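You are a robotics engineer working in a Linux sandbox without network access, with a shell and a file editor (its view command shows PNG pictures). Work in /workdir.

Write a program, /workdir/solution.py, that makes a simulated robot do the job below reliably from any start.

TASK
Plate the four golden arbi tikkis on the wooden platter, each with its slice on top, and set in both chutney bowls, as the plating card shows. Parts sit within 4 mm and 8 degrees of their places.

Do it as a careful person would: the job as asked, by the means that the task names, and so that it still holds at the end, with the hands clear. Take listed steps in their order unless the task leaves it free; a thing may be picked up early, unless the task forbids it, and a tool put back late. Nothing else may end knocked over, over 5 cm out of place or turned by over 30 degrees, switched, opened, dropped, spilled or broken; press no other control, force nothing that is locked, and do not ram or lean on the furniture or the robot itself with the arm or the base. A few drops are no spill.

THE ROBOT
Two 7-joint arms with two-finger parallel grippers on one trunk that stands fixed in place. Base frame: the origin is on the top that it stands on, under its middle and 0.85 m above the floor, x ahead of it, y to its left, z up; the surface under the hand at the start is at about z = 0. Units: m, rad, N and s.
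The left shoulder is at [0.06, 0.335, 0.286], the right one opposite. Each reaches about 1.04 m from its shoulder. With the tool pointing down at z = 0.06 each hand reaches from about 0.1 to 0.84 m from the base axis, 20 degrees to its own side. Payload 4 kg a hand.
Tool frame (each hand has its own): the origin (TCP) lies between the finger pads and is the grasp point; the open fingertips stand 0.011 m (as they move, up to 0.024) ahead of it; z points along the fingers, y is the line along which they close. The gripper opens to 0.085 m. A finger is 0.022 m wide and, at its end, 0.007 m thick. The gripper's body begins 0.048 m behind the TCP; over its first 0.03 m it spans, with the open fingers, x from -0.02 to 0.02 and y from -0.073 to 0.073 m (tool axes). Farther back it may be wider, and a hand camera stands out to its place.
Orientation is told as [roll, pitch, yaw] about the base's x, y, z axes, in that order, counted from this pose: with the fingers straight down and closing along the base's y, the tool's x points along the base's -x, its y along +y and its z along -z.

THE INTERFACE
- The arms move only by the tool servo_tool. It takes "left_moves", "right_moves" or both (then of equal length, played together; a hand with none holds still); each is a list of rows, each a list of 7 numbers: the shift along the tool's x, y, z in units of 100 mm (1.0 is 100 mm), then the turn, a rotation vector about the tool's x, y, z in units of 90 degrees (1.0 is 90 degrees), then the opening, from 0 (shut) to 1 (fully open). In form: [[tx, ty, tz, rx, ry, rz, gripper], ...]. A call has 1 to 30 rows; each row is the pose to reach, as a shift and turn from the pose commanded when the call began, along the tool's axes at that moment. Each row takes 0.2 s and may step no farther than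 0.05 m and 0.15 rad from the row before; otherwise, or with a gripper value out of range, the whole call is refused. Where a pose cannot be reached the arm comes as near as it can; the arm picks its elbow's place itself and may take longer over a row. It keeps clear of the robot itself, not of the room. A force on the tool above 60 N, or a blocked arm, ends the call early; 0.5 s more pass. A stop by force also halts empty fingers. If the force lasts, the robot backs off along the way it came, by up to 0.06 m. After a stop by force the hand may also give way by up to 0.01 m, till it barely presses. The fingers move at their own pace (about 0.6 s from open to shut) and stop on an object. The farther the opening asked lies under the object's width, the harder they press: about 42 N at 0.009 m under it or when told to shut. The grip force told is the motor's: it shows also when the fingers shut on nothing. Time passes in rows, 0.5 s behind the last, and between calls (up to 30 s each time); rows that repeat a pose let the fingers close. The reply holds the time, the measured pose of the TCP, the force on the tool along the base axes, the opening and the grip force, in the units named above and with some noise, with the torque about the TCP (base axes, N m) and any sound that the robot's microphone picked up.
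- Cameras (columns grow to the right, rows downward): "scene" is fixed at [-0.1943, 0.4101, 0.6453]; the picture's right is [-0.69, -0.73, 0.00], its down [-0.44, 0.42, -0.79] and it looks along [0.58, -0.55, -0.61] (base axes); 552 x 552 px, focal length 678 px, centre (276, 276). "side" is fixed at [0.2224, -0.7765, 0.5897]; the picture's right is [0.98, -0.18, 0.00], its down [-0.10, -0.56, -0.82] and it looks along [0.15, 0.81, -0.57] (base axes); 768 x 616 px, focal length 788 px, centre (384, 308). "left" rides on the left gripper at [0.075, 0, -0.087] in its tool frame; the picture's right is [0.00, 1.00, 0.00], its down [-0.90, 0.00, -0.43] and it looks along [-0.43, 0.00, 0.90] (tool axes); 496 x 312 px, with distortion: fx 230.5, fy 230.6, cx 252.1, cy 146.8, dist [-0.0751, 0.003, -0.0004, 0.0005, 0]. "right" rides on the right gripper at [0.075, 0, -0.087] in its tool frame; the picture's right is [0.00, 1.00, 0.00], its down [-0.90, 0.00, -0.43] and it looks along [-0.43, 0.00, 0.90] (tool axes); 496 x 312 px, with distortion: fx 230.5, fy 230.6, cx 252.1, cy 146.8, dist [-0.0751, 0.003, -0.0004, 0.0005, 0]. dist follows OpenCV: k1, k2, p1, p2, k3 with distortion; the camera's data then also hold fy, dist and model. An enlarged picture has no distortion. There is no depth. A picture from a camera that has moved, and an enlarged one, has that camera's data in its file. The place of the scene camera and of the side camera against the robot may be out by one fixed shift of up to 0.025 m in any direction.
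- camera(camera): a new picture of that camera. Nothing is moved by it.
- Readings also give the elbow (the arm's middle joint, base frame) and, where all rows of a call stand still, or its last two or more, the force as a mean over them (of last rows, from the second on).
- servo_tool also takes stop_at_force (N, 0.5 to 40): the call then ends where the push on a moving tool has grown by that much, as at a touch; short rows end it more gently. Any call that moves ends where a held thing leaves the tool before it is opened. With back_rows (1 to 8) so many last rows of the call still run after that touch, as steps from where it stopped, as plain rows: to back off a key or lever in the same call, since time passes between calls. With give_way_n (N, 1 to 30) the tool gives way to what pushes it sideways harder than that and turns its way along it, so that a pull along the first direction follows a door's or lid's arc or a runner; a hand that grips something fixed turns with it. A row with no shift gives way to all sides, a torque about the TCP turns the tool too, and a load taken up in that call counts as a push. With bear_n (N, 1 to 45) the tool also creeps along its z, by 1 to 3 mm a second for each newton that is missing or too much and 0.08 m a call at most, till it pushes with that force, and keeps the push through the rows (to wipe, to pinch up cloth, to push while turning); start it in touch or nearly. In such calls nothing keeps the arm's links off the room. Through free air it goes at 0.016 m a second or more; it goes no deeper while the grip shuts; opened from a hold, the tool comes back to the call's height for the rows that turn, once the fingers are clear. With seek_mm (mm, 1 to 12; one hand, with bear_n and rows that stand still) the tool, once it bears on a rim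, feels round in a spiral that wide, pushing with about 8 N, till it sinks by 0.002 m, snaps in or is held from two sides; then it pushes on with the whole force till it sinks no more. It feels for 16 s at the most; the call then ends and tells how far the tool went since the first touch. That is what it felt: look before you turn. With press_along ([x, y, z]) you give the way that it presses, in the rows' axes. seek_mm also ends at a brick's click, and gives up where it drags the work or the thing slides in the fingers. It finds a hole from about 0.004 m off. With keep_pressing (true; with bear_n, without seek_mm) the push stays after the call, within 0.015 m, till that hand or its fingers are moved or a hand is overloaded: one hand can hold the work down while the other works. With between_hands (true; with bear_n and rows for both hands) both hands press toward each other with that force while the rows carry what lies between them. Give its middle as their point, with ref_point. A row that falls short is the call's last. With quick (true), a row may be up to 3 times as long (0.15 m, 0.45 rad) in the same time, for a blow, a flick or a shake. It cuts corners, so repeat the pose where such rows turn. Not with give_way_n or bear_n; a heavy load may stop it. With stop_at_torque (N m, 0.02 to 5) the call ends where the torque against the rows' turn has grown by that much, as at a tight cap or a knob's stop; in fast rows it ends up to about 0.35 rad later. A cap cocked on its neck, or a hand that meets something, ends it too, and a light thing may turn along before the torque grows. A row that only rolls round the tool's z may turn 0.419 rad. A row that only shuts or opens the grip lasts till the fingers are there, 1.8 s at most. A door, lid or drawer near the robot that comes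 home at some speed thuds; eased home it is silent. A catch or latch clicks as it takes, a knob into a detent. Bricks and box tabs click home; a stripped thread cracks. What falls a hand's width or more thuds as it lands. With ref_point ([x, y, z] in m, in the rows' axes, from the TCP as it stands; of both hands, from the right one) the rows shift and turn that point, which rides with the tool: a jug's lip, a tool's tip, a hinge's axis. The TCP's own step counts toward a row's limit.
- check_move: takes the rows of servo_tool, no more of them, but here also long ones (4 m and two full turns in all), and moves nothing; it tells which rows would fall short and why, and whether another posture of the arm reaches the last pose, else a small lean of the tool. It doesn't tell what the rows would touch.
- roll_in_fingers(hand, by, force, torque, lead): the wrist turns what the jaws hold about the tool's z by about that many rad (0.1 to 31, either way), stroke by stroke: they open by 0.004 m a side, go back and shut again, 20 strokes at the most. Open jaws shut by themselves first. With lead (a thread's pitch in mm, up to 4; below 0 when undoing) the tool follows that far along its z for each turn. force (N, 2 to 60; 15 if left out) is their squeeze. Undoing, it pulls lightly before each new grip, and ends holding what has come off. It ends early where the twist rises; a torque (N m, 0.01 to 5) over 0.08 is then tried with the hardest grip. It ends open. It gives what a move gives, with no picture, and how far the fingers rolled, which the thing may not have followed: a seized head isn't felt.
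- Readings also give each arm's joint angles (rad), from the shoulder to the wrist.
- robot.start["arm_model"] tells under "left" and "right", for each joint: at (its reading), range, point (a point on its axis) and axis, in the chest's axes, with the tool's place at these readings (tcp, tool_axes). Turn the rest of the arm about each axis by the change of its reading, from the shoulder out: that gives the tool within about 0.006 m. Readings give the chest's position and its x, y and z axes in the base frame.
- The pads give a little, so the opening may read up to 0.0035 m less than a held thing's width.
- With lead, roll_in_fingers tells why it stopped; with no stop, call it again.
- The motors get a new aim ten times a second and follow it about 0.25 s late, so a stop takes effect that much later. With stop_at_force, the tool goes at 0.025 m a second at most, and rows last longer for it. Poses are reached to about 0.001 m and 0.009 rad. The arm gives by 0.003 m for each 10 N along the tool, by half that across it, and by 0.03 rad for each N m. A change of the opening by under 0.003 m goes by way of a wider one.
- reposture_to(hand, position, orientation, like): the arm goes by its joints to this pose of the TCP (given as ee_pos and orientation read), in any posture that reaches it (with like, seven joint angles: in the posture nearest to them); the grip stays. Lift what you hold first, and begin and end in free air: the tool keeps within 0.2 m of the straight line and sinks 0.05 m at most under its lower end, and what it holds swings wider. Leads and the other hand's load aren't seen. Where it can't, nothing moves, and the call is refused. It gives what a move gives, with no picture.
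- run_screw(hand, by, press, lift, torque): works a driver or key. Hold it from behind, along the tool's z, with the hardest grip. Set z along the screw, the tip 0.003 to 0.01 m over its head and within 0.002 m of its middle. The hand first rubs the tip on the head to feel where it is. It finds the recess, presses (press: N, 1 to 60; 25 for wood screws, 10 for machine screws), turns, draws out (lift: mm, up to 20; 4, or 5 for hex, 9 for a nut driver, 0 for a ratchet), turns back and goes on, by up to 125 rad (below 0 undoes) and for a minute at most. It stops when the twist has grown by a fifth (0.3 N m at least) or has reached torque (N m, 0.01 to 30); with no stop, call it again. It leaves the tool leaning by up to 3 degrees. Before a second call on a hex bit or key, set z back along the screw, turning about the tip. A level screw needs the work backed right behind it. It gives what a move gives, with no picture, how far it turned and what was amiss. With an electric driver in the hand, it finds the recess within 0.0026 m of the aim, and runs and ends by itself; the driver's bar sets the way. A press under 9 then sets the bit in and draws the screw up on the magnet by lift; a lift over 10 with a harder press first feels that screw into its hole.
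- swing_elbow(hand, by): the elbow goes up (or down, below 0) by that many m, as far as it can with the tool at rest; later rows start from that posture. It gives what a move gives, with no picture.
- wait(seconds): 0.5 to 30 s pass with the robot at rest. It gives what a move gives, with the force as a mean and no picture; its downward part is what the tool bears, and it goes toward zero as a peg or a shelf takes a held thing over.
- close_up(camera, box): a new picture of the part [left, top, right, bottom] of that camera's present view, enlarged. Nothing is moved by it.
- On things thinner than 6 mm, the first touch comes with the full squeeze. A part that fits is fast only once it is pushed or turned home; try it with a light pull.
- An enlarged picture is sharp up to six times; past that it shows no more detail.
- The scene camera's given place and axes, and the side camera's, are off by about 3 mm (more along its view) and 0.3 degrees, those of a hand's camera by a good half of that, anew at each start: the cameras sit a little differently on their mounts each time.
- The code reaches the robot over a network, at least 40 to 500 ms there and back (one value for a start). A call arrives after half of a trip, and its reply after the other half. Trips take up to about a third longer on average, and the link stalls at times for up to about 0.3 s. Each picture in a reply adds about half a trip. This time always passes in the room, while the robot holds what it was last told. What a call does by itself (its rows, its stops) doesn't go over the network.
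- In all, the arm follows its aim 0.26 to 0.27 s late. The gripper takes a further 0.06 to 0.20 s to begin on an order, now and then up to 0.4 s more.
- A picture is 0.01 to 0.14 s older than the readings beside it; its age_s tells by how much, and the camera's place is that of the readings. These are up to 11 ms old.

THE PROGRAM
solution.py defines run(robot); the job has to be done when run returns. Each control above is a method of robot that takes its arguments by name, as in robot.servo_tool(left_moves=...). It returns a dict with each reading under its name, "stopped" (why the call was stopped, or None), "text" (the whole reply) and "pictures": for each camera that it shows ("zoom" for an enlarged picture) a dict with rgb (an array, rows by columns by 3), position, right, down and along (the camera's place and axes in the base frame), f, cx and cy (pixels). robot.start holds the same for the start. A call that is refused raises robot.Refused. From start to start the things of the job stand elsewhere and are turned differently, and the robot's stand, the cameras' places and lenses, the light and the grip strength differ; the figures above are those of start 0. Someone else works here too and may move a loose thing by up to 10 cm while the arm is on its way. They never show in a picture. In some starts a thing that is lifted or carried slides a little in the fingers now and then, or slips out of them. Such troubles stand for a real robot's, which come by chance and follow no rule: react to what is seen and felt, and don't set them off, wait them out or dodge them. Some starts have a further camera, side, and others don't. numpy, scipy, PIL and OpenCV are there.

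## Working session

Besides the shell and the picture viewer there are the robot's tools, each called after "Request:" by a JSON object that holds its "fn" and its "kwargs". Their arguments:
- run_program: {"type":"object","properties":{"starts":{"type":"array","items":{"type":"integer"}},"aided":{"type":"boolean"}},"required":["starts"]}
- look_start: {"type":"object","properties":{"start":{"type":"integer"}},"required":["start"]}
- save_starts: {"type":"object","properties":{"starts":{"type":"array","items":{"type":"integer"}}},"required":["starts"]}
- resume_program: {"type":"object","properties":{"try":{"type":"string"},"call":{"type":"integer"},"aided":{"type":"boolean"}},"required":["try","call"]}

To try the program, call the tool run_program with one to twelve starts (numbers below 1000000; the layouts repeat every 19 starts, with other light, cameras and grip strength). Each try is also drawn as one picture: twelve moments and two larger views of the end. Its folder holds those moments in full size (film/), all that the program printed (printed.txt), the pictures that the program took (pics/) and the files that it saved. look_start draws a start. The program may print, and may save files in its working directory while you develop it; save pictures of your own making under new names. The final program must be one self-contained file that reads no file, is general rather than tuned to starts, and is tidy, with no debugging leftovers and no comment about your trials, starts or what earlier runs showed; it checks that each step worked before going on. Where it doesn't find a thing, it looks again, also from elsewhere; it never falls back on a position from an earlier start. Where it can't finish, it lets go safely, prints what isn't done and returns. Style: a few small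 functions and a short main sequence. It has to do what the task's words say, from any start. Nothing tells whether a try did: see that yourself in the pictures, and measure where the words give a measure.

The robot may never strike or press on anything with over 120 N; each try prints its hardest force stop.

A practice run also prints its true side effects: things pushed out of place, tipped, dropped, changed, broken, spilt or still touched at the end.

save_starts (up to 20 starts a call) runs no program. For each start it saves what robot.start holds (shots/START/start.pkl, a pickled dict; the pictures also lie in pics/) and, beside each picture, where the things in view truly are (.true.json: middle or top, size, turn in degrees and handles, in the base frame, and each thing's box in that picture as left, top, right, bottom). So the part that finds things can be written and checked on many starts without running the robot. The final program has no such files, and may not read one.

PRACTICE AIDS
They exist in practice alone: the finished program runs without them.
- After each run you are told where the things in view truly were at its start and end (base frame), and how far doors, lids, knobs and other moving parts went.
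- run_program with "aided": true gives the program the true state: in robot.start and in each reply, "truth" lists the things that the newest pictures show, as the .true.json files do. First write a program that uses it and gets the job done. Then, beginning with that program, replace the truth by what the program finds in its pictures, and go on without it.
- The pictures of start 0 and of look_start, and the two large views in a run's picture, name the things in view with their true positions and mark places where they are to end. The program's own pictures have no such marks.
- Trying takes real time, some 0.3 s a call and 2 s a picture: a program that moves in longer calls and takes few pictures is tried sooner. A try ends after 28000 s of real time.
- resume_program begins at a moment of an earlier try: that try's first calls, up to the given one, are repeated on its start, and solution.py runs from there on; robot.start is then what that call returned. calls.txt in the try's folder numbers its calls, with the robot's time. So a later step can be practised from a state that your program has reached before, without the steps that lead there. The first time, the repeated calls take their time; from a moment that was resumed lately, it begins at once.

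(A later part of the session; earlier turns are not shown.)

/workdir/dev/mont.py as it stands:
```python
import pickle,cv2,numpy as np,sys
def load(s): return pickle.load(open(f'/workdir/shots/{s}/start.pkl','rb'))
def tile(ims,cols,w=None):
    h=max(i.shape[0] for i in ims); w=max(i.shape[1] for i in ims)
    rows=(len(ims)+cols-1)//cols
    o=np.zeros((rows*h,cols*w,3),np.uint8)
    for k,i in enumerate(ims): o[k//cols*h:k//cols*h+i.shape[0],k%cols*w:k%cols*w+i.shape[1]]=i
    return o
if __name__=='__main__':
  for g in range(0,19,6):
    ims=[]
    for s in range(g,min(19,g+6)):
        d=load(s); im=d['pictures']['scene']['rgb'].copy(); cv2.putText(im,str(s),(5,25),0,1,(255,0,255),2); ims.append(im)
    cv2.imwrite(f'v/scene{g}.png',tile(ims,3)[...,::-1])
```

View /workdir/v/scene0.png

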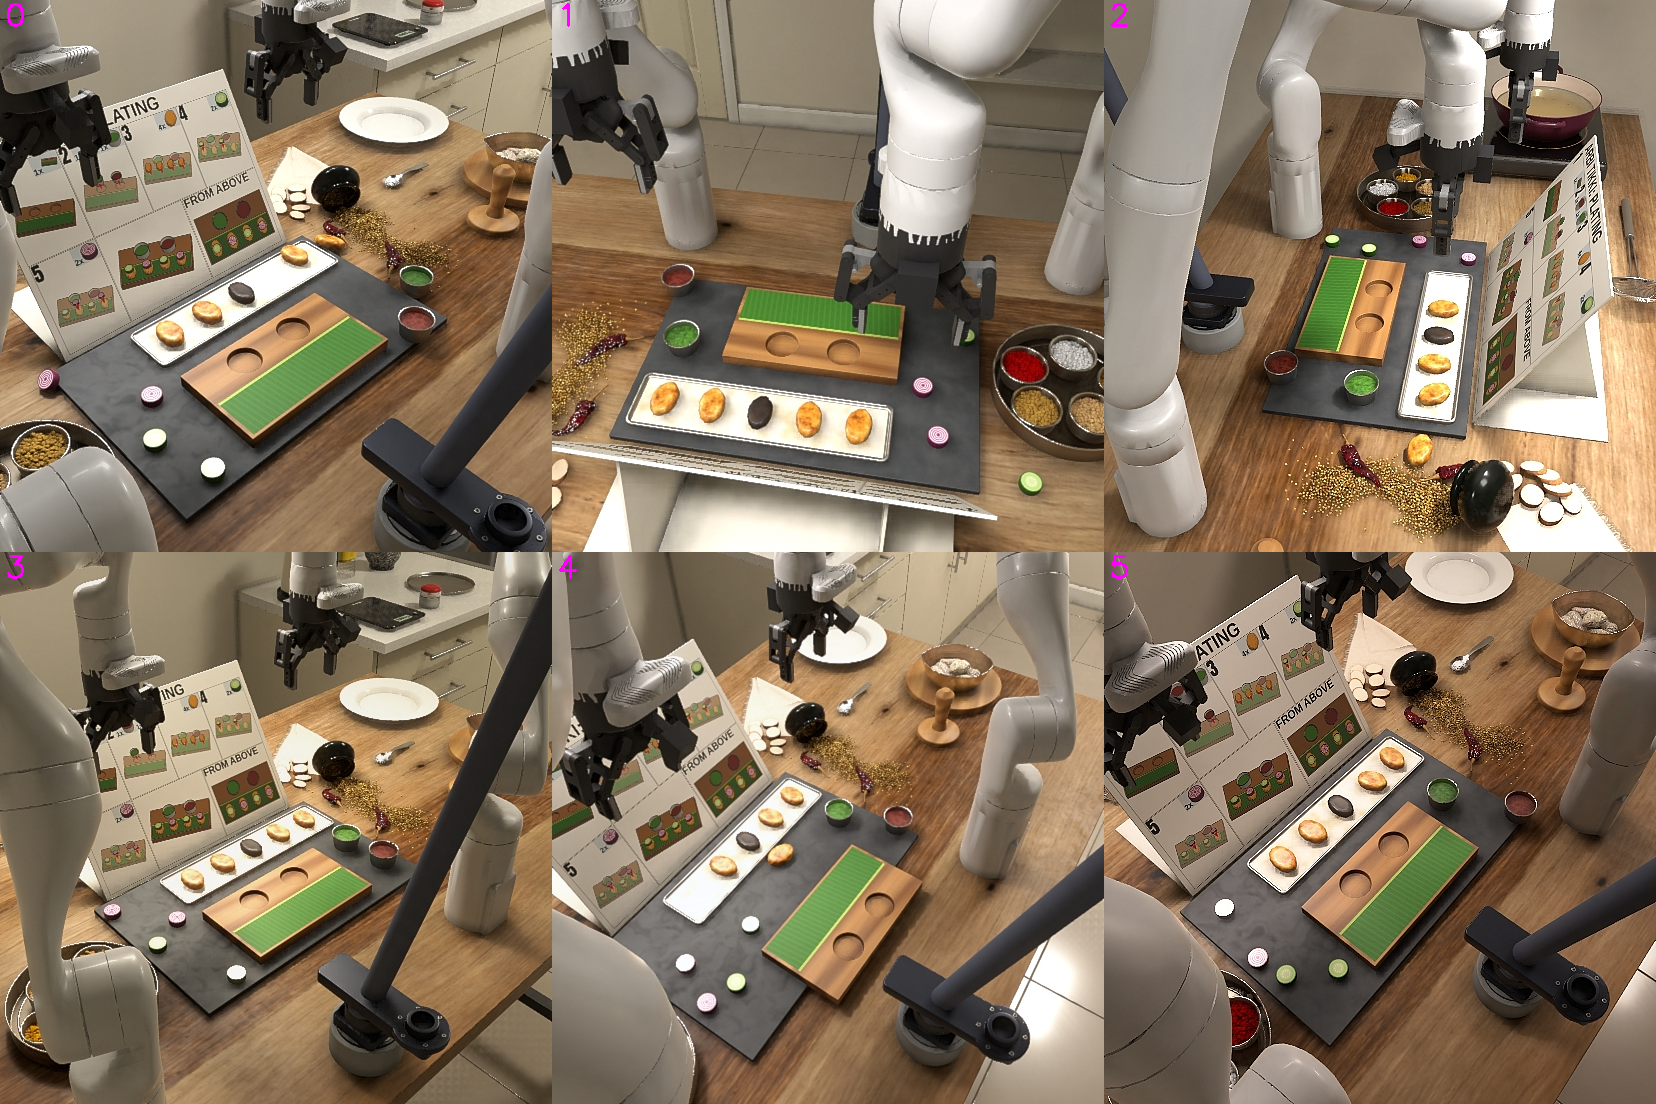

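```bash
cd /workdir; python3 - <<'E'
import sys; sys.path.insert(0,'dev')
from mont import *
import json,glob
ims=[]
for s in range(6,19):
    d=load(s); im=d['pictures']['scene']['rgb'].copy(); cv2.putText(im,str(s),(5,25),0,1,(255,0,255),2); ims.append(cv2.resize(im,(440,440),interpolation=cv2.INTER_AREA))
cv2.imwrite('v/scene_rest.png',tile(ims,4)[...,::-1])
for s in range(19):
    th={}
    for f in glob.glob(f'/workdir/shots/{s}/pics/*.true.json'):
        for t in json.load(open(f))['things']:
            th[(t['name'],tuple(t['centre']))]=t
    print('==',s)
    c=[t for t in th.values() if t['name']=='plating card']
    o=np.array(c[0]['centre'][:2])-[0.583,-0.065] if c else np.array([0,0])
    print('  off',o.round(3), c[0]['yaw'] if c else None)
    for nm in ['wooden platter','golden tikki','cucumber slice','onion slice','mint chutney bowl','tamarind chutney bowl','burnt tikki','draining tray']:
        print('  ',nm[:8],' '.join(f"({t['centre'][0]-o[0]:.3f},{t['centre'][1]-o[1]:.3f},{t['centre'][2]:.3f} y{t['yaw']:.0f}"+(f" T{t['tilt']}" if t['tilt'] else '')+")" for k,t in sorted(th.items()) if t['name']==nm))
E
```

```text
== 0
  off [0. 0.] -90.0
   wooden p (0.270,-0.065,0.019 y-90)
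   golden t (0.420,-0.049,0.022 y7) (0.420,0.017,0.022 y-6) (0.427,-0.318,0.014 y44 T20) (0.434,-0.241,0.022 y2)
   cucumber (0.206,0.116,0.016 y-117) (0.286,0.139,0.016 y-170)
   onion sl (0.346,0.101,0.016 y-112) (0.466,0.181,0.013 y167 T38)
   mint chu (0.260,-0.332,0.015 y179)
   tamarind (0.193,-0.241,0.025 y157)
   burnt ti 
   draining 
== 1
  off [0. 0.] -90.0
   wooden p (0.270,-0.065,0.019 y-90)
   golden t (0.420,-0.247,0.022 y-8) (0.420,-0.181,0.022 y3) (0.420,-0.049,0.022 y7) (0.420,0.017,0.022 y-6)
   cucumber (0.238,0.153,0.016 y180) (0.456,0.237,0.006 y-67)
   onion sl (0.340,0.096,0.016 y-75) (0.415,0.120,0.016 y-90)
   mint chu (0.320,-0.255,0.025 y-90)
   tamarind (0.205,-0.300,0.025 y151)
   burnt ti (0.420,-0.115,0.022 y-2)
   draining (0.420,-0.115,0.014 y-90)
== 2
  off [-0.05  0.15] -90.0
   wooden p (0.270,-0.065,0.019 y-90)
   golden t (0.418,-0.339,0.008 y-100) (0.420,-0.181,0.022 y3) (0.420,-0.049,0.022 y7) (0.427,-0.244,0.022 y37)
   cucumber (0.191,0.120,0.016 y28) (0.265,0.103,0.016 y-14)
   onion sl (0.354,0.146,0.016 y-166) (0.450,0.106,0.016 y71)
   mint chu (0.320,-0.255,0.025 y-90)
   tamarind (0.192,-0.234,0.025 y-173)
   burnt ti (0.420,-0.115,0.022 y-2)
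   draining (0.420,-0.115,0.014 y-90)
== 3
  off [ 0.   -0.05] -90.0
   wooden p (0.270,-0.065,0.019 y-90)
   golden t (0.420,-0.247,0.022 y-8) (0.420,-0.181,0.022 y3) (0.420,-0.049,0.022 y7) (0.420,0.017,0.022 y-6)
   cucumber (0.206,0.102,0.016 y101) (0.335,0.150,0.016 y78)
   onion sl (0.362,0.093,0.016 y-100) (0.447,0.159,0.016 y28)
   mint chu (0.320,-0.255,0.025 y-90)
   tamarind (0.242,-0.266,0.025 y76)
   burnt ti (0.420,-0.115,0.022 y-2)
   draining 
== 4
  off [0 0] None
   wooden p (0.194,-0.080,0.019 y89)
   golden t (0.355,-0.124,0.018 y-103) (0.420,-0.247,0.022 y-8) (0.420,-0.181,0.022 y3) (0.420,-0.049,0.022 y7)
   cucumber (0.267,0.102,0.016 y-179) (0.311,0.014,0.016 y75)
   onion sl (0.282,0.149,0.016 y134) (0.350,0.120,0.016 y-90)
   mint chu (0.320,-0.255,0.025 y-90)
   tamarind (0.222,-0.298,0.025 y30)
   burnt ti 
   draining 
== 5
  off [-0.05  0.05] -90.0
   wooden p (0.270,-0.065,0.019 y-90)
   golden t (0.414,-0.187,0.022 y20) (0.420,-0.247,0.022 y-8) (0.420,-0.049,0.022 y7) (0.420,0.017,0.022 y-6)
   cucumber (0.239,0.092,0.016 y-159) (0.288,0.144,0.016 y125)
   onion sl (0.335,0.152,0.016 y-96) (0.428,0.130,0.016 y-123)
   mint chu (0.305,-0.236,0.025 y88)
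   tamarind (0.194,-0.295,0.025 y-73)
   burnt ti (0.420,-0.115,0.022 y-2)
   draining (0.420,-0.115,0.014 y-90)
== 6
  off [0.   0.05] -90.0
   wooden p (0.270,-0.065,0.019 y-90)
   golden t (0.320,-0.251,0.018 y69) (0.420,-0.247,0.022 y-8) (0.420,-0.181,0.022 y3) (0.420,0.017,0.022 y-6)
   cucumber (0.217,0.102,0.016 y91) (0.256,0.157,0.016 y2)
   onion sl (0.350,0.120,0.016 y-90) (0.430,0.110,0.016 y102)
   mint chu (0.231,-0.332,0.015 y-67)
   tamarind (0.230,-0.255,0.025 y-90)
   burnt ti 
   draining 
== 7
  off [0. 0.] -90.0
   wooden p (0.212,-0.080,0.019 y-84)
   golden t (0.321,0.106,0.018 y5) (0.333,-0.053,0.018 y104) (0.346,0.042,0.018 y174) (0.420,-0.247,0.022 y-8)
   cucumber (0.238,0.141,0.016 y140) (0.347,-0.134,0.016 y170)
   onion sl (0.457,0.112,0.016 y-89) (0.478,0.231,0.006 y-109)
   mint chu (0.320,-0.255,0.025 y-90)
   tamarind (0.197,-0.262,0.025 y-114)
   burnt ti (0.420,-0.115,0.022 y-2)
   draining (0.420,-0.115,0.014 y-90)
== 8
  off [0. 0.] -90.0
   wooden p (0.270,-0.065,0.019 y-90)
   golden t (0.255,-0.338,0.008 y44) (0.418,0.091,0.018 y7) (0.420,-0.049,0.022 y7) (0.435,-0.178,0.022 y60)
   cucumber (0.220,0.120,0.016 y-90) (0.274,0.138,0.016 y-76)
   onion sl (0.350,0.120,0.016 y-90) (0.431,0.152,0.016 y98)
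   mint chu (0.320,-0.255,0.025 y-90)
   tamarind (0.201,-0.243,0.025 y-177)
   burnt ti (0.420,-0.115,0.022 y-2)
   draining 
== 9
  off [0 0] None
   wooden p (0.220,-0.065,0.019 y-90)
   golden t (0.370,-0.247,0.022 y-8) (0.370,-0.181,0.022 y3) (0.370,-0.049,0.022 y7) (0.370,0.017,0.022 y-6)
   cucumber (0.166,0.096,0.016 y-139) (0.329,0.092,0.016 y82)
   onion sl (0.347,0.154,0.016 y18) (0.395,0.104,0.016 y-116)
   mint chu (0.270,-0.255,0.025 y-90)
   tamarind (0.172,-0.319,0.021 y-113 T21)
   burnt ti 
   draining 
== 10
  off [0. 0.] -90.0
   wooden p (0.270,-0.065,0.019 y-90)
   golden t (0.345,0.133,0.018 y-13) (0.420,-0.247,0.022 y-8) (0.420,-0.181,0.022 y3) (0.420,0.017,0.022 y-6)
   cucumber (0.220,0.120,0.016 y-90) (0.284,0.101,0.016 y-76)
   onion sl (0.431,0.121,0.016 y-107) (0.489,0.179,0.011 y112 T28)
   mint chu (0.317,-0.277,0.025 y-73)
   tamarind (0.192,-0.262,0.025 y37)
   burnt ti (0.420,-0.115,0.022 y-2)
   draining 
== 11
  off [0.  0.1] -90.0
   wooden p (0.270,-0.065,0.019 y-90)
   golden t (0.235,-0.237,0.018 y-131) (0.354,0.127,0.018 y-20) (0.420,-0.181,0.022 y3) (0.420,-0.049,0.022 y7)
   cucumber (0.209,0.093,0.016 y-89) (0.468,0.203,0.006 y152)
   onion sl (0.231,0.137,0.016 y-105) (0.430,0.129,0.016 y-162)
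   mint chu (0.328,-0.238,0.025 y-57)
   tamarind (0.255,-0.334,0.015 y114)
   burnt ti (0.420,-0.115,0.022 y-2)
   draining (0.420,-0.115,0.014 y-90)
== 12
  off [0. 0.] -90.0
   wooden p (0.270,-0.065,0.019 y-90)
   golden t (0.230,-0.326,0.008 y24) (0.420,-0.049,0.022 y7) (0.420,0.017,0.022 y-6) (0.425,-0.230,0.022 y-80)
   cucumber (0.212,0.156,0.016 y-141) (0.301,0.123,0.016 y172)
   onion sl (0.216,0.097,0.016 y-65) (0.404,0.094,0.016 y46)
   mint chu (0.320,-0.255,0.025 y-90)
   tamarind (0.230,-0.255,0.025 y-90)
   burnt ti (0.420,-0.115,0.022 y-2)
   draining 
== 13
  off [-0.05  0.1 ] -90.0
   wooden p (0.270,-0.065,0.019 y-90)
   golden t (0.417,-0.170,0.022 y-11) (0.420,-0.049,0.022 y7) (0.420,0.017,0.022 y-6) (0.435,-0.242,0.022 y-41)
   cucumber (0.205,0.132,0.016 y158) (0.282,0.159,0.016 y104)
   onion sl (0.258,0.094,0.016 y158) (0.451,0.160,0.016 y-126)
   mint chu (0.256,-0.339,0.015 y157)
   tamarind (0.322,-0.257,0.025 y-158)
   burnt ti (0.420,-0.115,0.022 y-2)
   draining (0.420,-0.115,0.014 y-90)
== 14
  off [0.  0.1] -90.0
   wooden p (0.270,-0.065,0.019 y-90)
   golden t (0.420,-0.247,0.022 y-8) (0.420,-0.181,0.022 y3) (0.420,-0.049,0.022 y7) (0.420,0.017,0.022 y-6)
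   cucumber (0.245,0.136,0.016 y126) (0.301,0.098,0.016 y134)
   onion sl (0.333,0.151,0.016 y-64) (0.415,0.120,0.016 y-90)
   mint chu (0.320,-0.255,0.025 y-90)
   tamarind (0.237,-0.314,0.023 y37 T28)
   burnt ti (0.420,-0.115,0.022 y-2)
   draining (0.420,-0.115,0.014 y-90)
== 15
  off [0.  0.1] -90.0
   wooden p (0.214,-0.077,0.019 y46)
   golden t (0.405,-0.339,0.008 y80) (0.410,-0.181,0.022 y-64) (0.420,-0.049,0.022 y7) (0.420,0.017,0.022 y-6)
   cucumber (0.234,0.132,0.016 y-54) (0.296,0.101,0.016 y-35)
   onion sl (0.415,0.120,0.016 y-90) (0.456,0.187,0.011 y-104 T25)
   mint chu (0.320,-0.255,0.025 y-90)
   tamarind (0.232,-0.324,0.020 y62 T17)
   burnt ti 
   draining 
== 16
  off [0.   0.05] -90.0
   wooden p (0.270,-0.065,0.019 y-90)
   golden t (0.420,-0.247,0.022 y-8) (0.420,-0.181,0.022 y3) (0.420,-0.049,0.022 y7) (0.420,0.017,0.022 y-6)
   cucumber (0.191,0.103,0.016 y160) (0.276,0.129,0.016 y-72)
   onion sl (0.383,0.121,0.016 y-65) (0.448,0.183,0.012 y65 T31)
   mint chu (0.320,-0.255,0.025 y-90)
   tamarind (0.231,-0.284,0.025 y-44)
   burnt ti (0.420,-0.115,0.022 y-2)
   draining (0.420,-0.115,0.014 y-90)
== 17
  off [0.  0.1] -90.0
   wooden p (0.231,-0.060,0.019 y-92)
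   golden t (0.343,-0.118,0.018 y-79) (0.401,-0.243,0.022 y-114) (0.420,-0.181,0.022 y3) (0.420,-0.049,0.022 y7)
   cucumber (0.220,0.120,0.016 y-90) (0.265,0.105,0.016 y164)
   onion sl (0.350,0.120,0.016 y-90) (0.394,0.132,0.016 y174)
   mint chu (0.245,-0.332,0.015 y73)
   tamarind (0.230,-0.255,0.025 y-90)
   burnt ti (0.420,-0.115,0.022 y-2)
   draining (0.420,-0.115,0.014 y-90)
== 18
  off [0.   0.15] -90.0
   wooden p (0.270,-0.065,0.019 y-90)
   golden t (0.400,-0.180,0.022 y101) (0.420,0.017,0.022 y-6) (0.423,-0.311,0.015 y175 T39) (0.462,0.194,0.013 y-127 T16)
   cucumber (0.197,0.106,0.016 y-36) (0.285,0.120,0.016 y-90)
   onion sl (0.341,0.130,0.016 y17) (0.389,0.112,0.016 y24)
   mint chu (0.320,-0.255,0.025 y-90)
   tamarind (0.243,-0.301,0.025 y17)
   burnt ti (0.420,-0.115,0.022 y-2)
   draining (0.420,-0.115,0.014 y-90)
```

View /workdir/v/scene_rest.png

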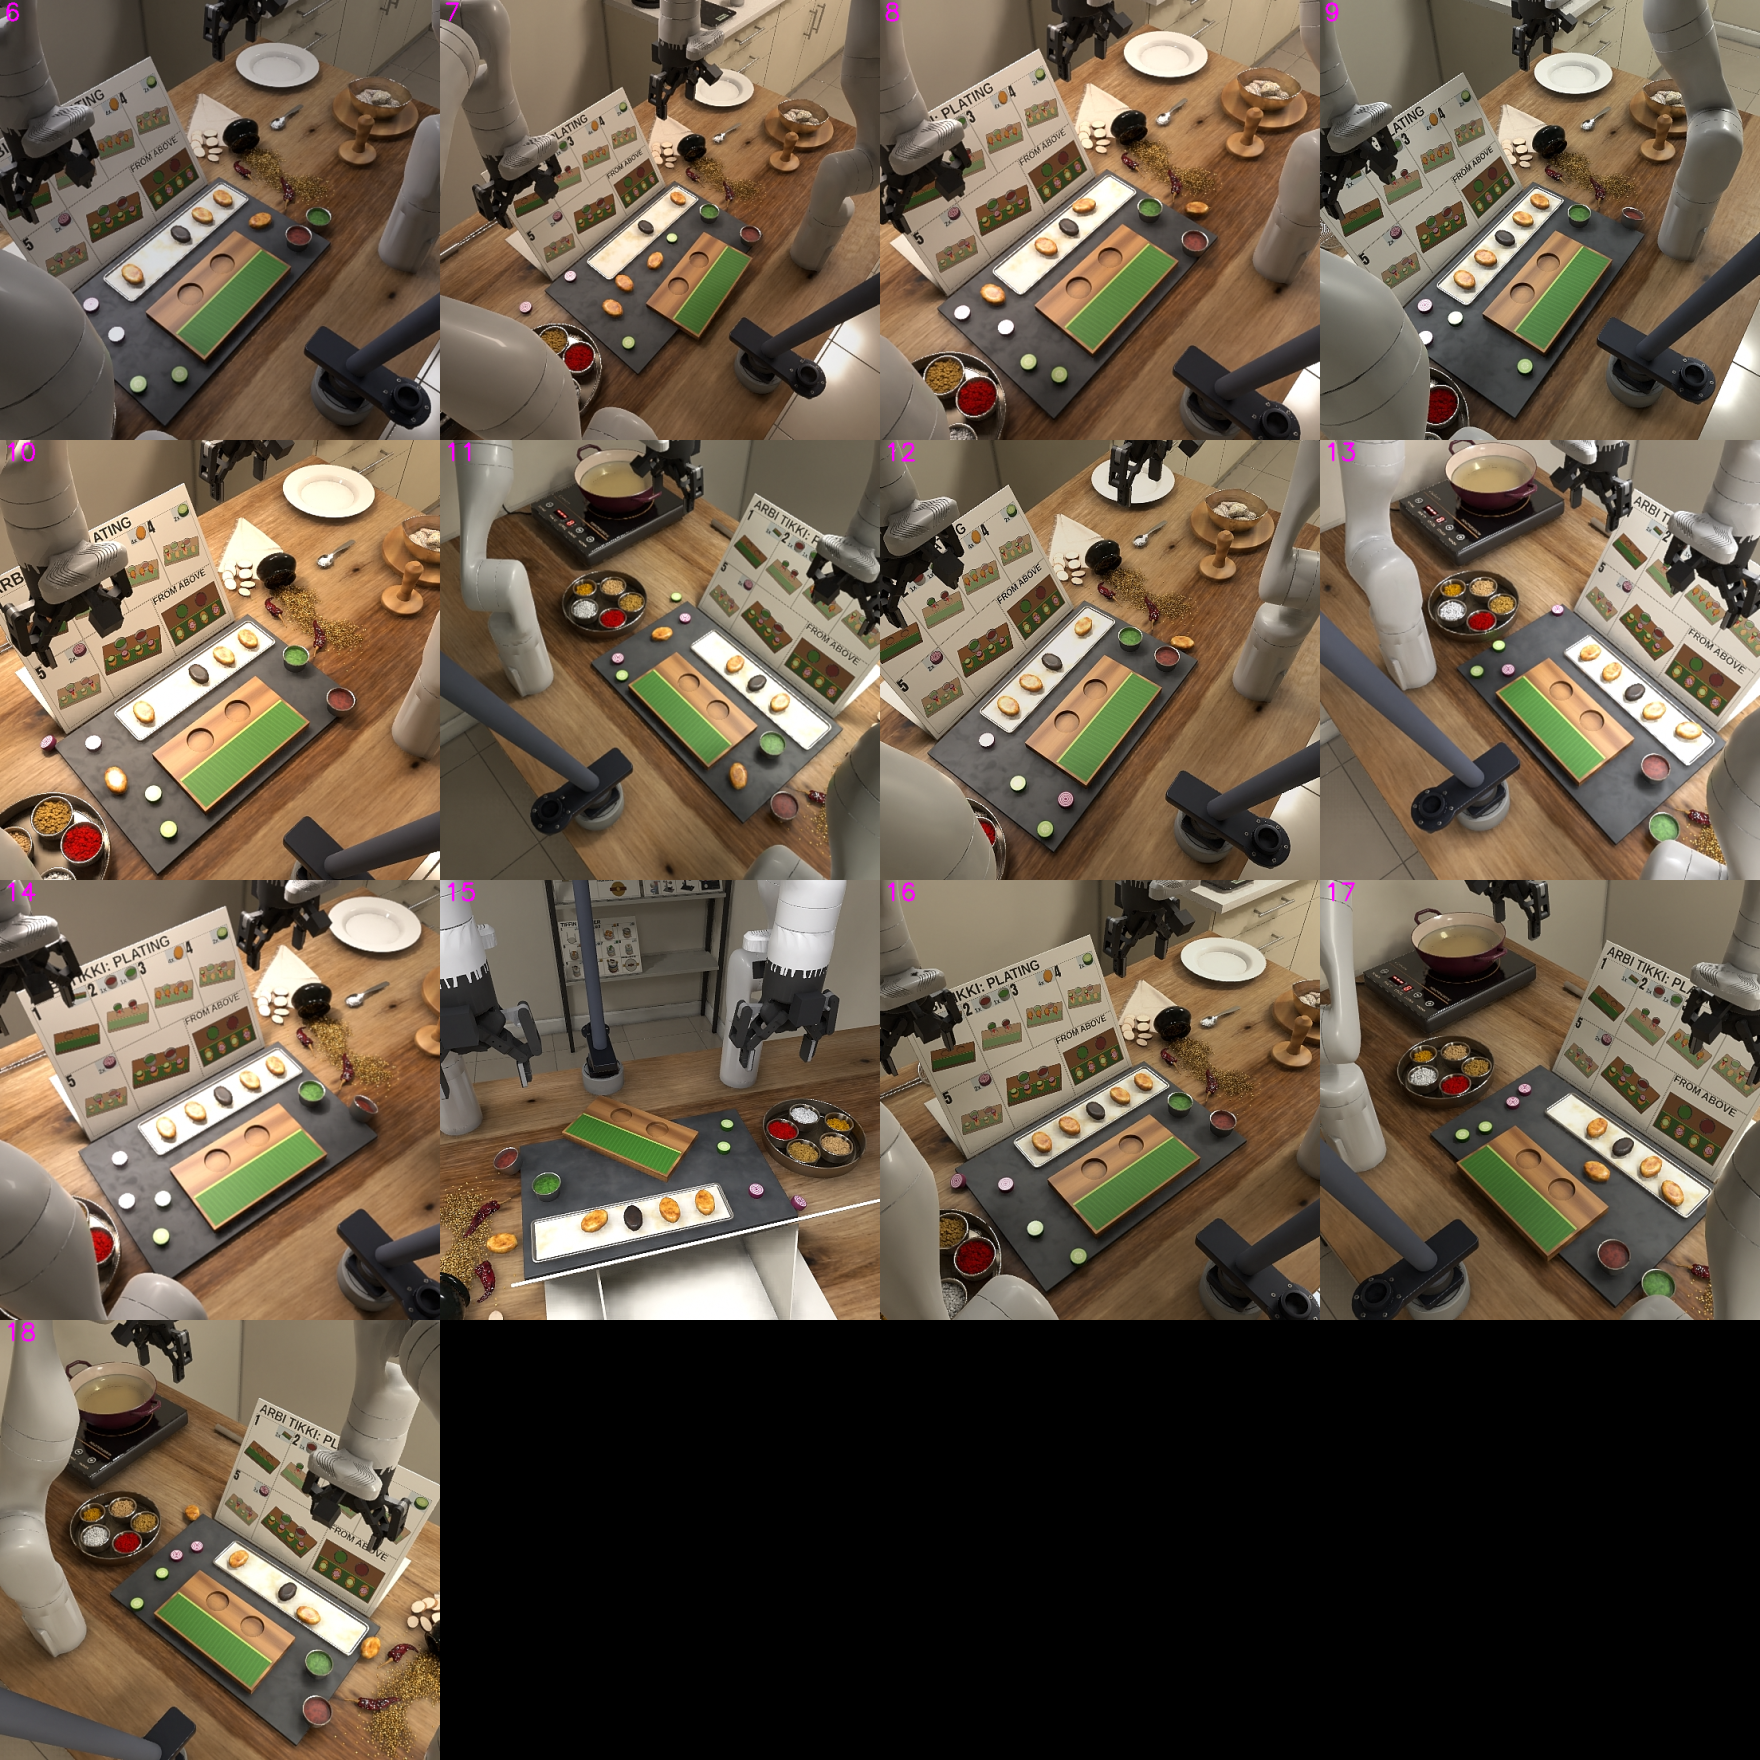

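```bash
cd /workdir; cat > dev/base.py <<'E'
import numpy as np, cv2, pickle
from scipy.spatial.transform import Rotation as Rot
DOWN = np.diag([-1.0, 1.0, -1.0])
class Arm:
    def __init__(s, robot):
        s.robot=robot; s.last=robot.start
        s.cmd={h:s.pose(h) for h in('left','right')}
        s.grip={'left':1.0,'right':1.0}
    def pose(s,h):
        return np.array(s.last[h+'_ee_pos']), Rot.from_euler('xyz',s.last[h+'_orientation']).as_matrix()@DOWN
    def move(s,h,p,R,g=None,step=0.04,**kw):
        p=np.array(p,float)
        if g is not None: s.grip[h]=g
        while True:
            p0,R0=s.cmd[h]
            d=R0.T@(p-p0); rv=Rot.from_matrix(R0.T@R).as_rotvec()
            n=max(1,int(np.ceil(max(np.linalg.norm(d)/step,np.linalg.norm(rv)/0.13))))
            m=min(n,30)
            rows=[[*(d*k/n*10),*(rv*k/n/(np.pi/2)),s.grip[h]] for k in range(1,m+1)]
            s.last=s.robot.servo_tool(**{h+'_moves':[[float(x) for x in r] for r in rows]},**kw)
            s.cmd[h]=(p0+R0@d*m/n,R0@Rot.from_rotvec(rv*m/n).as_matrix())
            if s.last['stopped']:
                print('stopped',s.last['stopped']); s.cmd[h]=s.pose(h); break
            if m==n: break
        return s.last
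def ori(yaw=0,pitch=0,roll=0): return Rot.from_euler('xyz',[roll,pitch,yaw]).as_matrix()@DOWN
E
cat dev/base.py > solution.py; cat >> solution.py <<'E'
def run(robot):
    a=Arm(robot)
    r=a.move('left',[0.35,0.35,0.3],ori()); print(r['text']); print(r.keys(), r['pictures'].keys())
    a.move('right',[0.38,-0.065,0.22],ori(0,-0.5)); print(a.last['text'])
    r=robot.camera(camera='right'); print(r['text'])
    out=[r['pictures']['right']]
    for b in ([60,0,280,140],[230,0,450,140],[60,110,280,250],[230,110,450,250]):
        r=robot.close_up(camera='right',box=b); out.append(r['pictures']['zoom']); print(r['text'],{k:(v if k!='rgb' else v.shape) for k,v in out[-1].items()})
    a.move('right',[0.33,-0.065,0.2],ori(0,0.43)); print(a.last['text'])
    r=robot.camera(camera='right'); out.append(r['pictures']['right'])
    r=robot.close_up(camera='right',box=[0,0,496,312]); out.append(r['pictures']['zoom']); print({k:(v if k!='rgb' else v.shape) for k,v in out[-1].items()})
    a.move('right',[0.3,-0.4,0.3],ori())
    r=robot.close_up(camera='scene',box=[0,60,300,360]); out.append(r['pictures']['zoom'])
    pickle.dump(out,open('out.pkl','wb'))
E
```

```text
(no output)
```

Request:
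{"fn": "run_program", "kwargs": {"starts": [0], "aided": true}}

```text
start 0: the program ran to its end; ended at 13 s after 12 calls; force stops 0; side effects: none; picture: runs/002_start0/film.png
truly, at the start (base frame, m): wooden platter middle [0.27, -0.065, 0.019], turned -90.0 degrees; golden tikki middle [0.42, 0.017, 0.022], turned -6.0 degrees; golden tikki middle [0.42, -0.049, 0.022], turned 7.0 degrees; golden tikki middle [0.434, -0.241, 0.022], turned 2.0 degrees; golden tikki middle [0.427, -0.318, 0.014], turned 44.0 degrees; cucumber slice middle [0.206, 0.116, 0.016], turned -117.0 degrees; onion slice middle [0.466, 0.181, 0.013], turned 167.0 degrees; cucumber slice middle [0.286, 0.139, 0.016], turned -170.0 degrees; onion slice middle [0.346, 0.101, 0.016], turned -112.0 degrees; mint chutney bowl middle [0.26, -0.332, 0.015], turned 179.0 degrees; tamarind chutney bowl middle [0.193, -0.241, 0.025], turned 157.0 degrees; curled dried red chilli middle [0.443, -0.364, 0.007], turned -90.0 degrees; small black clay pot middle [0.51, -0.423, 0.042], turned -122.0 degrees; smallest raw taro slice middle [0.536, -0.348, 0.004], turned -90.0 degrees; raw taro slice middle [0.576, -0.342, 0.007], turned -91.0 degrees; plating card middle [0.583, -0.065, 0.133], turned -90.0 degrees
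truly, at the end (base frame, m): wooden platter middle [0.27, -0.065, 0.019], turned -90.0 degrees; golden tikki middle [0.42, 0.017, 0.022], turned -6.0 degrees; golden tikki middle [0.42, -0.049, 0.022], turned 7.0 degrees; golden tikki middle [0.434, -0.241, 0.022], turned 2.0 degrees; golden tikki middle [0.427, -0.318, 0.014], turned 44.0 degrees; cucumber slice middle [0.206, 0.116, 0.016], turned -117.0 degrees; onion slice middle [0.466, 0.181, 0.013], turned 167.0 degrees; cucumber slice middle [0.286, 0.139, 0.016], turned -170.0 degrees; onion slice middle [0.346, 0.101, 0.016], turned -112.0 degrees; mint chutney bowl middle [0.26, -0.332, 0.015], turned 179.0 degrees; tamarind chutney bowl middle [0.193, -0.241, 0.025], turned 157.0 degrees; hob's higher key middle [0.4, 0.475, 0.058], slid to -0.0 (shut 0.0, open 0.002); dry mango powder cup middle [0.356, 0.32, 0.018], turned -90.0 degrees; turmeric cup middle [0.298, 0.361, 0.018], turned -90.0 degrees; long dried red chilli middle [0.339, -0.365, 0.005], turned -90.0 degrees; round steel masala box middle [0.311, 0.293, 0.017], turned -90.0 degrees
truly, parts that move: hob's higher key slides from 0 (shut) to 2 (open) mm: -0 at the start, -0 to -0 on the way, -0 at the end
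78, 1.501]
right_elbow: [0.1467, -0.2868, 0.6948]
right joints allow a turn about the tool's z of: [4.712, -1.92]
chest position: [0.0001, -0.0001, 0.2858]
chest axes: [[1.0, 0.0, 0.0], [0.0, 1.0, 0.0], [0.0, 0.0, 1.0]]
taken
2.01 times; it has an f, cx and cy of its own {'position': array([ 0.2724, -0.0642,  0.2617]), 'right': array([-0.002 ,  1.    , -0.0028]), 'down': array([0.5876, 0.0034, 0.8092]), 'along': array([ 8.092e-01, -1.000e-04, -5.876e-01]), 'f': 462.3, 'cx': 432.2, 'cy': 325.2, 'age_s': 0.031, 'rgb': (312, 496, 3)}
2.00 times; it has an f, cx and cy of its own {'position': array([ 0.2724, -0.0644,  0.2617]), 'right': array([-0.0022,  1.    , -0.0027]), 'down': array([0.5878, 0.0034, 0.809 ]), 'along': array([ 8.090e-01,  2.000e-04, -5.878e-01]), 'f': 461.3, 'cx': 51.4, 'cy': 325.2, 'age_s': 0.041, 'rgb': (312, 496, 3)}
2.06 times; it has an f, cx and cy of its own {'position': array([ 0.2725, -0.0645,  0.2617]), 'right': array([-0.0021,  1.    , -0.0026]), 'down': array([0.5879, 0.0033, 0.809 ]), 'along': array([ 8.090e-01,  2.000e-04, -5.879e-01]), 'f': 475.7, 'cx': 433.5, 'cy': 80.6, 'age_s': 0.031, 'rgb': (312, 496, 3)}
2.06 times; it has an f, cx and cy of its own {'position': array([ 0.2723, -0.0646,  0.2619]), 'right': array([-0.0023,  1.    , -0.0021]), 'down': array([0.5879, 0.003 , 0.809 ]), 'along': array([ 8.090e-01,  7.000e-04, -5.879e-01]), 'f': 475.1, 'cx': 49.8, 'cy': 80.5, 'age_s': 0.041, 'rgb': (312, 496, 3)}
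t: 8.7
left_ee_pos: [0.3504, 0.3499, 0.2993]
left_orientation: [0.0, 0.0, 0.0]
left_wrist_force: [0.6, -0.3, 0.5]
left_moment: [0.01, 0.02, 0.0]
left_width: 0.085
left_gripper_force: 0.1
left_joint angles: [-1.497, 0.138, -1.539, 1.878, 0.145, 1.262, 3.056]
left_elbow: [0.0506, 0.3816, 0.7041]
right_ee_pos: [0.3304, -0.0654, 0.201]
right_orientation: [0.003, 0.433, 0.006]
right_wrist_force: [0.3, 0.2, 0.3]
right_moment: [0.01, 0.02, 0.02]
right_width: 0.085
right_gripper_force: 0.0
right_joint angles: [0.11, 0.667, -0.778, 1.58, 0.133, 1.361, 2.257]
right_elbow: [0.3157, -0.3121, 0.6196]
right joints allow a turn about the tool's z of: [6.283, -1.745]
chest position: [0.0001, -0.0001, 0.2858]
chest axes: [[1.0, 0.0, 0.0], [0.0, 1.0, 0.0], [0.0, 0.0, 1.0]]
{'position': array([ 0.2987, -0.0653,  0.3116]), 'right': array([-2.7e-03,  1.0e+00,  8.0e-04]), 'down': array([0.9999, 0.0027, 0.011 ]), 'along': array([ 1.100e-02,  8.000e-04, -9.999e-01]), 'f': 192.8, 'cx': 254.5, 'cy': 144.7, 'age_s': 0.025, 'rgb': (312, 496, 3)}
```

```bash
cd /workdir; ls -R runs/002_start0; cat runs/002_start0/calls.txt; head -c 3500 runs/002_start0/printed.txt; python3 - <<'E'
import sys; sys.path.insert(0,'dev')
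from mont import *
o=pickle.load(open('runs/002_start0/out.pkl','rb'))
cv2.imwrite('v/a.png',tile([p['rgb'] for p in o],3)[...,::-1])
E
```

```text
runs/002_start0:
calls.txt
film
film.png
out.pkl
pics
printed.txt
solution.py

runs/002_start0/film:
00_0s.png
01_0s.png
02_6s.png
03_6s.png
04_6s.png
05_6s.png
06_13s.png
07_13s.png
08_13s.png
09_13s.png
10_13s.png
11_13s.png

runs/002_start0/pics:
000_left.json
000_left.png
000_right.json
000_right.png
000_scene.json
000_scene.png
000_side.json
000_side.png
004_right.json
004_right.png
005_zoom.json
005_zoom.png
006_zoom.json
006_zoom.png
007_zoom.json
007_zoom.png
008_zoom.json
008_zoom.png
010_right.json
010_right.png
011_zoom.json
011_zoom.png
014_zoom.json
014_zoom.png
1 4.0 s servo_tool
2 5.9 s servo_tool
3 6.0 s camera
4 6.1 s close_up
5 6.2 s close_up
6 6.3 s close_up
7 6.4 s close_up
8 8.7 s servo_tool
9 8.7 s camera
10 8.8 s close_up
11 13.1 s servo_tool
12 13.2 s close_up
t: 4.0
left_ee_pos: [0.3503, 0.3501, 0.2992]
left_orientation: [0.0, 0.0, 0.0]
left_wrist_force: [-0.7, 0.8, 0.6]
left_moment: [0.05, 0.0, -0.01]
left_width: 0.085
left_gripper_force: 0.1
left_joint angles: [-1.499, 0.14, -1.541, 1.878, 0.145, 1.262, 3.056]
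left_elbow: [0.0489, 0.3851, 0.7011]
right_ee_pos: [0.4752, -0.2635, 0.2572]
right_orientation: [0.0, 0.0, 0.0]
right_wrist_force: [0.6, 0.8, -0.3]
right_moment: [-0.03, 0.0, 0.01]
right_width: 0.085
right_gripper_force: 0.1
right_joint angles: [-0.478, 0.471, -0.944, 1.625, 0.398, 1.251, 2.601]
right_elbow: [0.2214, -0.4211, 0.6635]
left joints allow a turn about the tool's z of: [1.222, -6.283]
chest position: [0.0001, -0.0001, 0.2858]
chest axes: [[1.0, 0.0, 0.0], [0.0, 1.0, 0.0], [0.0, 0.0, 1.0]]
dict_keys(['stopped', 'text', 't', 'left_ee_pos', 'left_orientation', 'left_wrist_force', 'left_moment', 'left_width', 'left_gripper_force', 'left_joint angles', 'left_elbow', 'right_ee_pos', 'right_orientation', 'right_wrist_force', 'right_moment', 'right_width', 'right_gripper_force', 'right_joint angles', 'right_elbow', "left joints allow a turn about the tool's z of", 'chest position', 'chest axes', 'truth', 'pictures']) dict_keys([])
t: 5.9
left_ee_pos: [0.3504, 0.3499, 0.2993]
left_orientation: [0.0, 0.0, 0.0]
left_wrist_force: [0.7, 0.4, 0.9]
left_moment: [0.01, 0.03, -0.03]
left_width: 0.085
left_gripper_force: 0.1
left_joint angles: [-1.496, 0.138, -1.538, 1.878, 0.145, 1.262, 3.056]
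left_elbow: [0.0518, 0.3793, 0.7044]
right_ee_pos: [0.3801, -0.0645, 0.2202]
right_orientation: [-0.002, -0.498, 0.002]
right_wrist_force: [0.7, 0.2, -0.4]
right_moment: [-0.04, -0.04, 0.01]
right_width: 0.085
right_gripper_force: 0.0
right_joint angles: [0.529, 0.236, -0.55, 2.082, 0.838, 0.78, 1.501]
right_elbow: [0.1467, -0.2868, 0.6948]
right joints allow a turn about the tool's z of: [4.712, -1.92]
chest position: [0.0001, -0.0001, 0.2858]
chest axes: [[1.0, 0.0, 0.0], [0.0, 1.0, 0.0], [0.0, 0.0, 1.0]]
taken
2.01 times; it has an f, cx and cy of its own {'position': array([ 0.2724, -0.0642,  0.2617]), 'right': array([-0.002 ,  1.    , -0.0028]), 'down': array([0.5876, 0.0034, 0.8092]), 'along': array([ 8.092e-01, -1.000e-04, -5.876e-01]), 'f': 462.3, 'cx': 432.2, 'cy': 325.2, 'age_s': 0.031, 'rgb': (312, 496, 3)}
2.00 times; it has an f, cx and cy of its own {'position': array([ 0.2724, -0.0644,  0.2617]), 'right': array([-0.0022,  1.    , -0.0027]), 'down': array([0.5878, 0.0034, 0.809 ]), 'along': array([ 8.090e-01,  2.000e-04, -5.878e-01]), 'f': 461.3, 'cx': 51.4, 'cy': 325.2, 'age_s': 0.041, 'rgb': (312, 496, 3)}
2.06 times; it has an f, cx and cy of its own {'position': array([ 0.2725, -0.0645,  0.2617]), 'right': array([-0.0021,  1.    , -0.0026]), 'down': array([0.5879, 0.0033, 0.809 ]), 'along': array([ 8.090e-01,  2.000e-04, -5.879e-01]), 'f': 475.7, 'cx': 433.5, 'cy': 80.6, 'age_s': 0.031, 'rgb': (312, 496, 3)}
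2.06 times; it has an f, cx and cy of its own {'position': array([ 0.2723, -0.0646,  0.2619]), 'right': array([-0.0023,  1.    , -0.0021]), 'down': array([0.5879, 0.003 , 0.809 ]), 'along': array([ 8.090e-01,  7.000e-04, -5.879e-01]), 'f': 475.1, 'cx': 49.8, 'cy': 80.5, 'age_s': 0.041, 'rgb': (312, 496, 3)}
t: 8.7
left_ee_pos: [0.3504, 0.3499, 0.2993]
left_orientation: [0.0, 0.0, 0.0]
left_wrist_force: [0.6, -0.3, 0.5]
left_moment: [0.01, 0.02, 0.0]
left_width: 0.085
left_gripper_force: 0.1
left_joint angles: [-1.497, 0.138, -1.539, 1.878, 0.145, 1.262, 3.056]
left_elbow: [0.05
```

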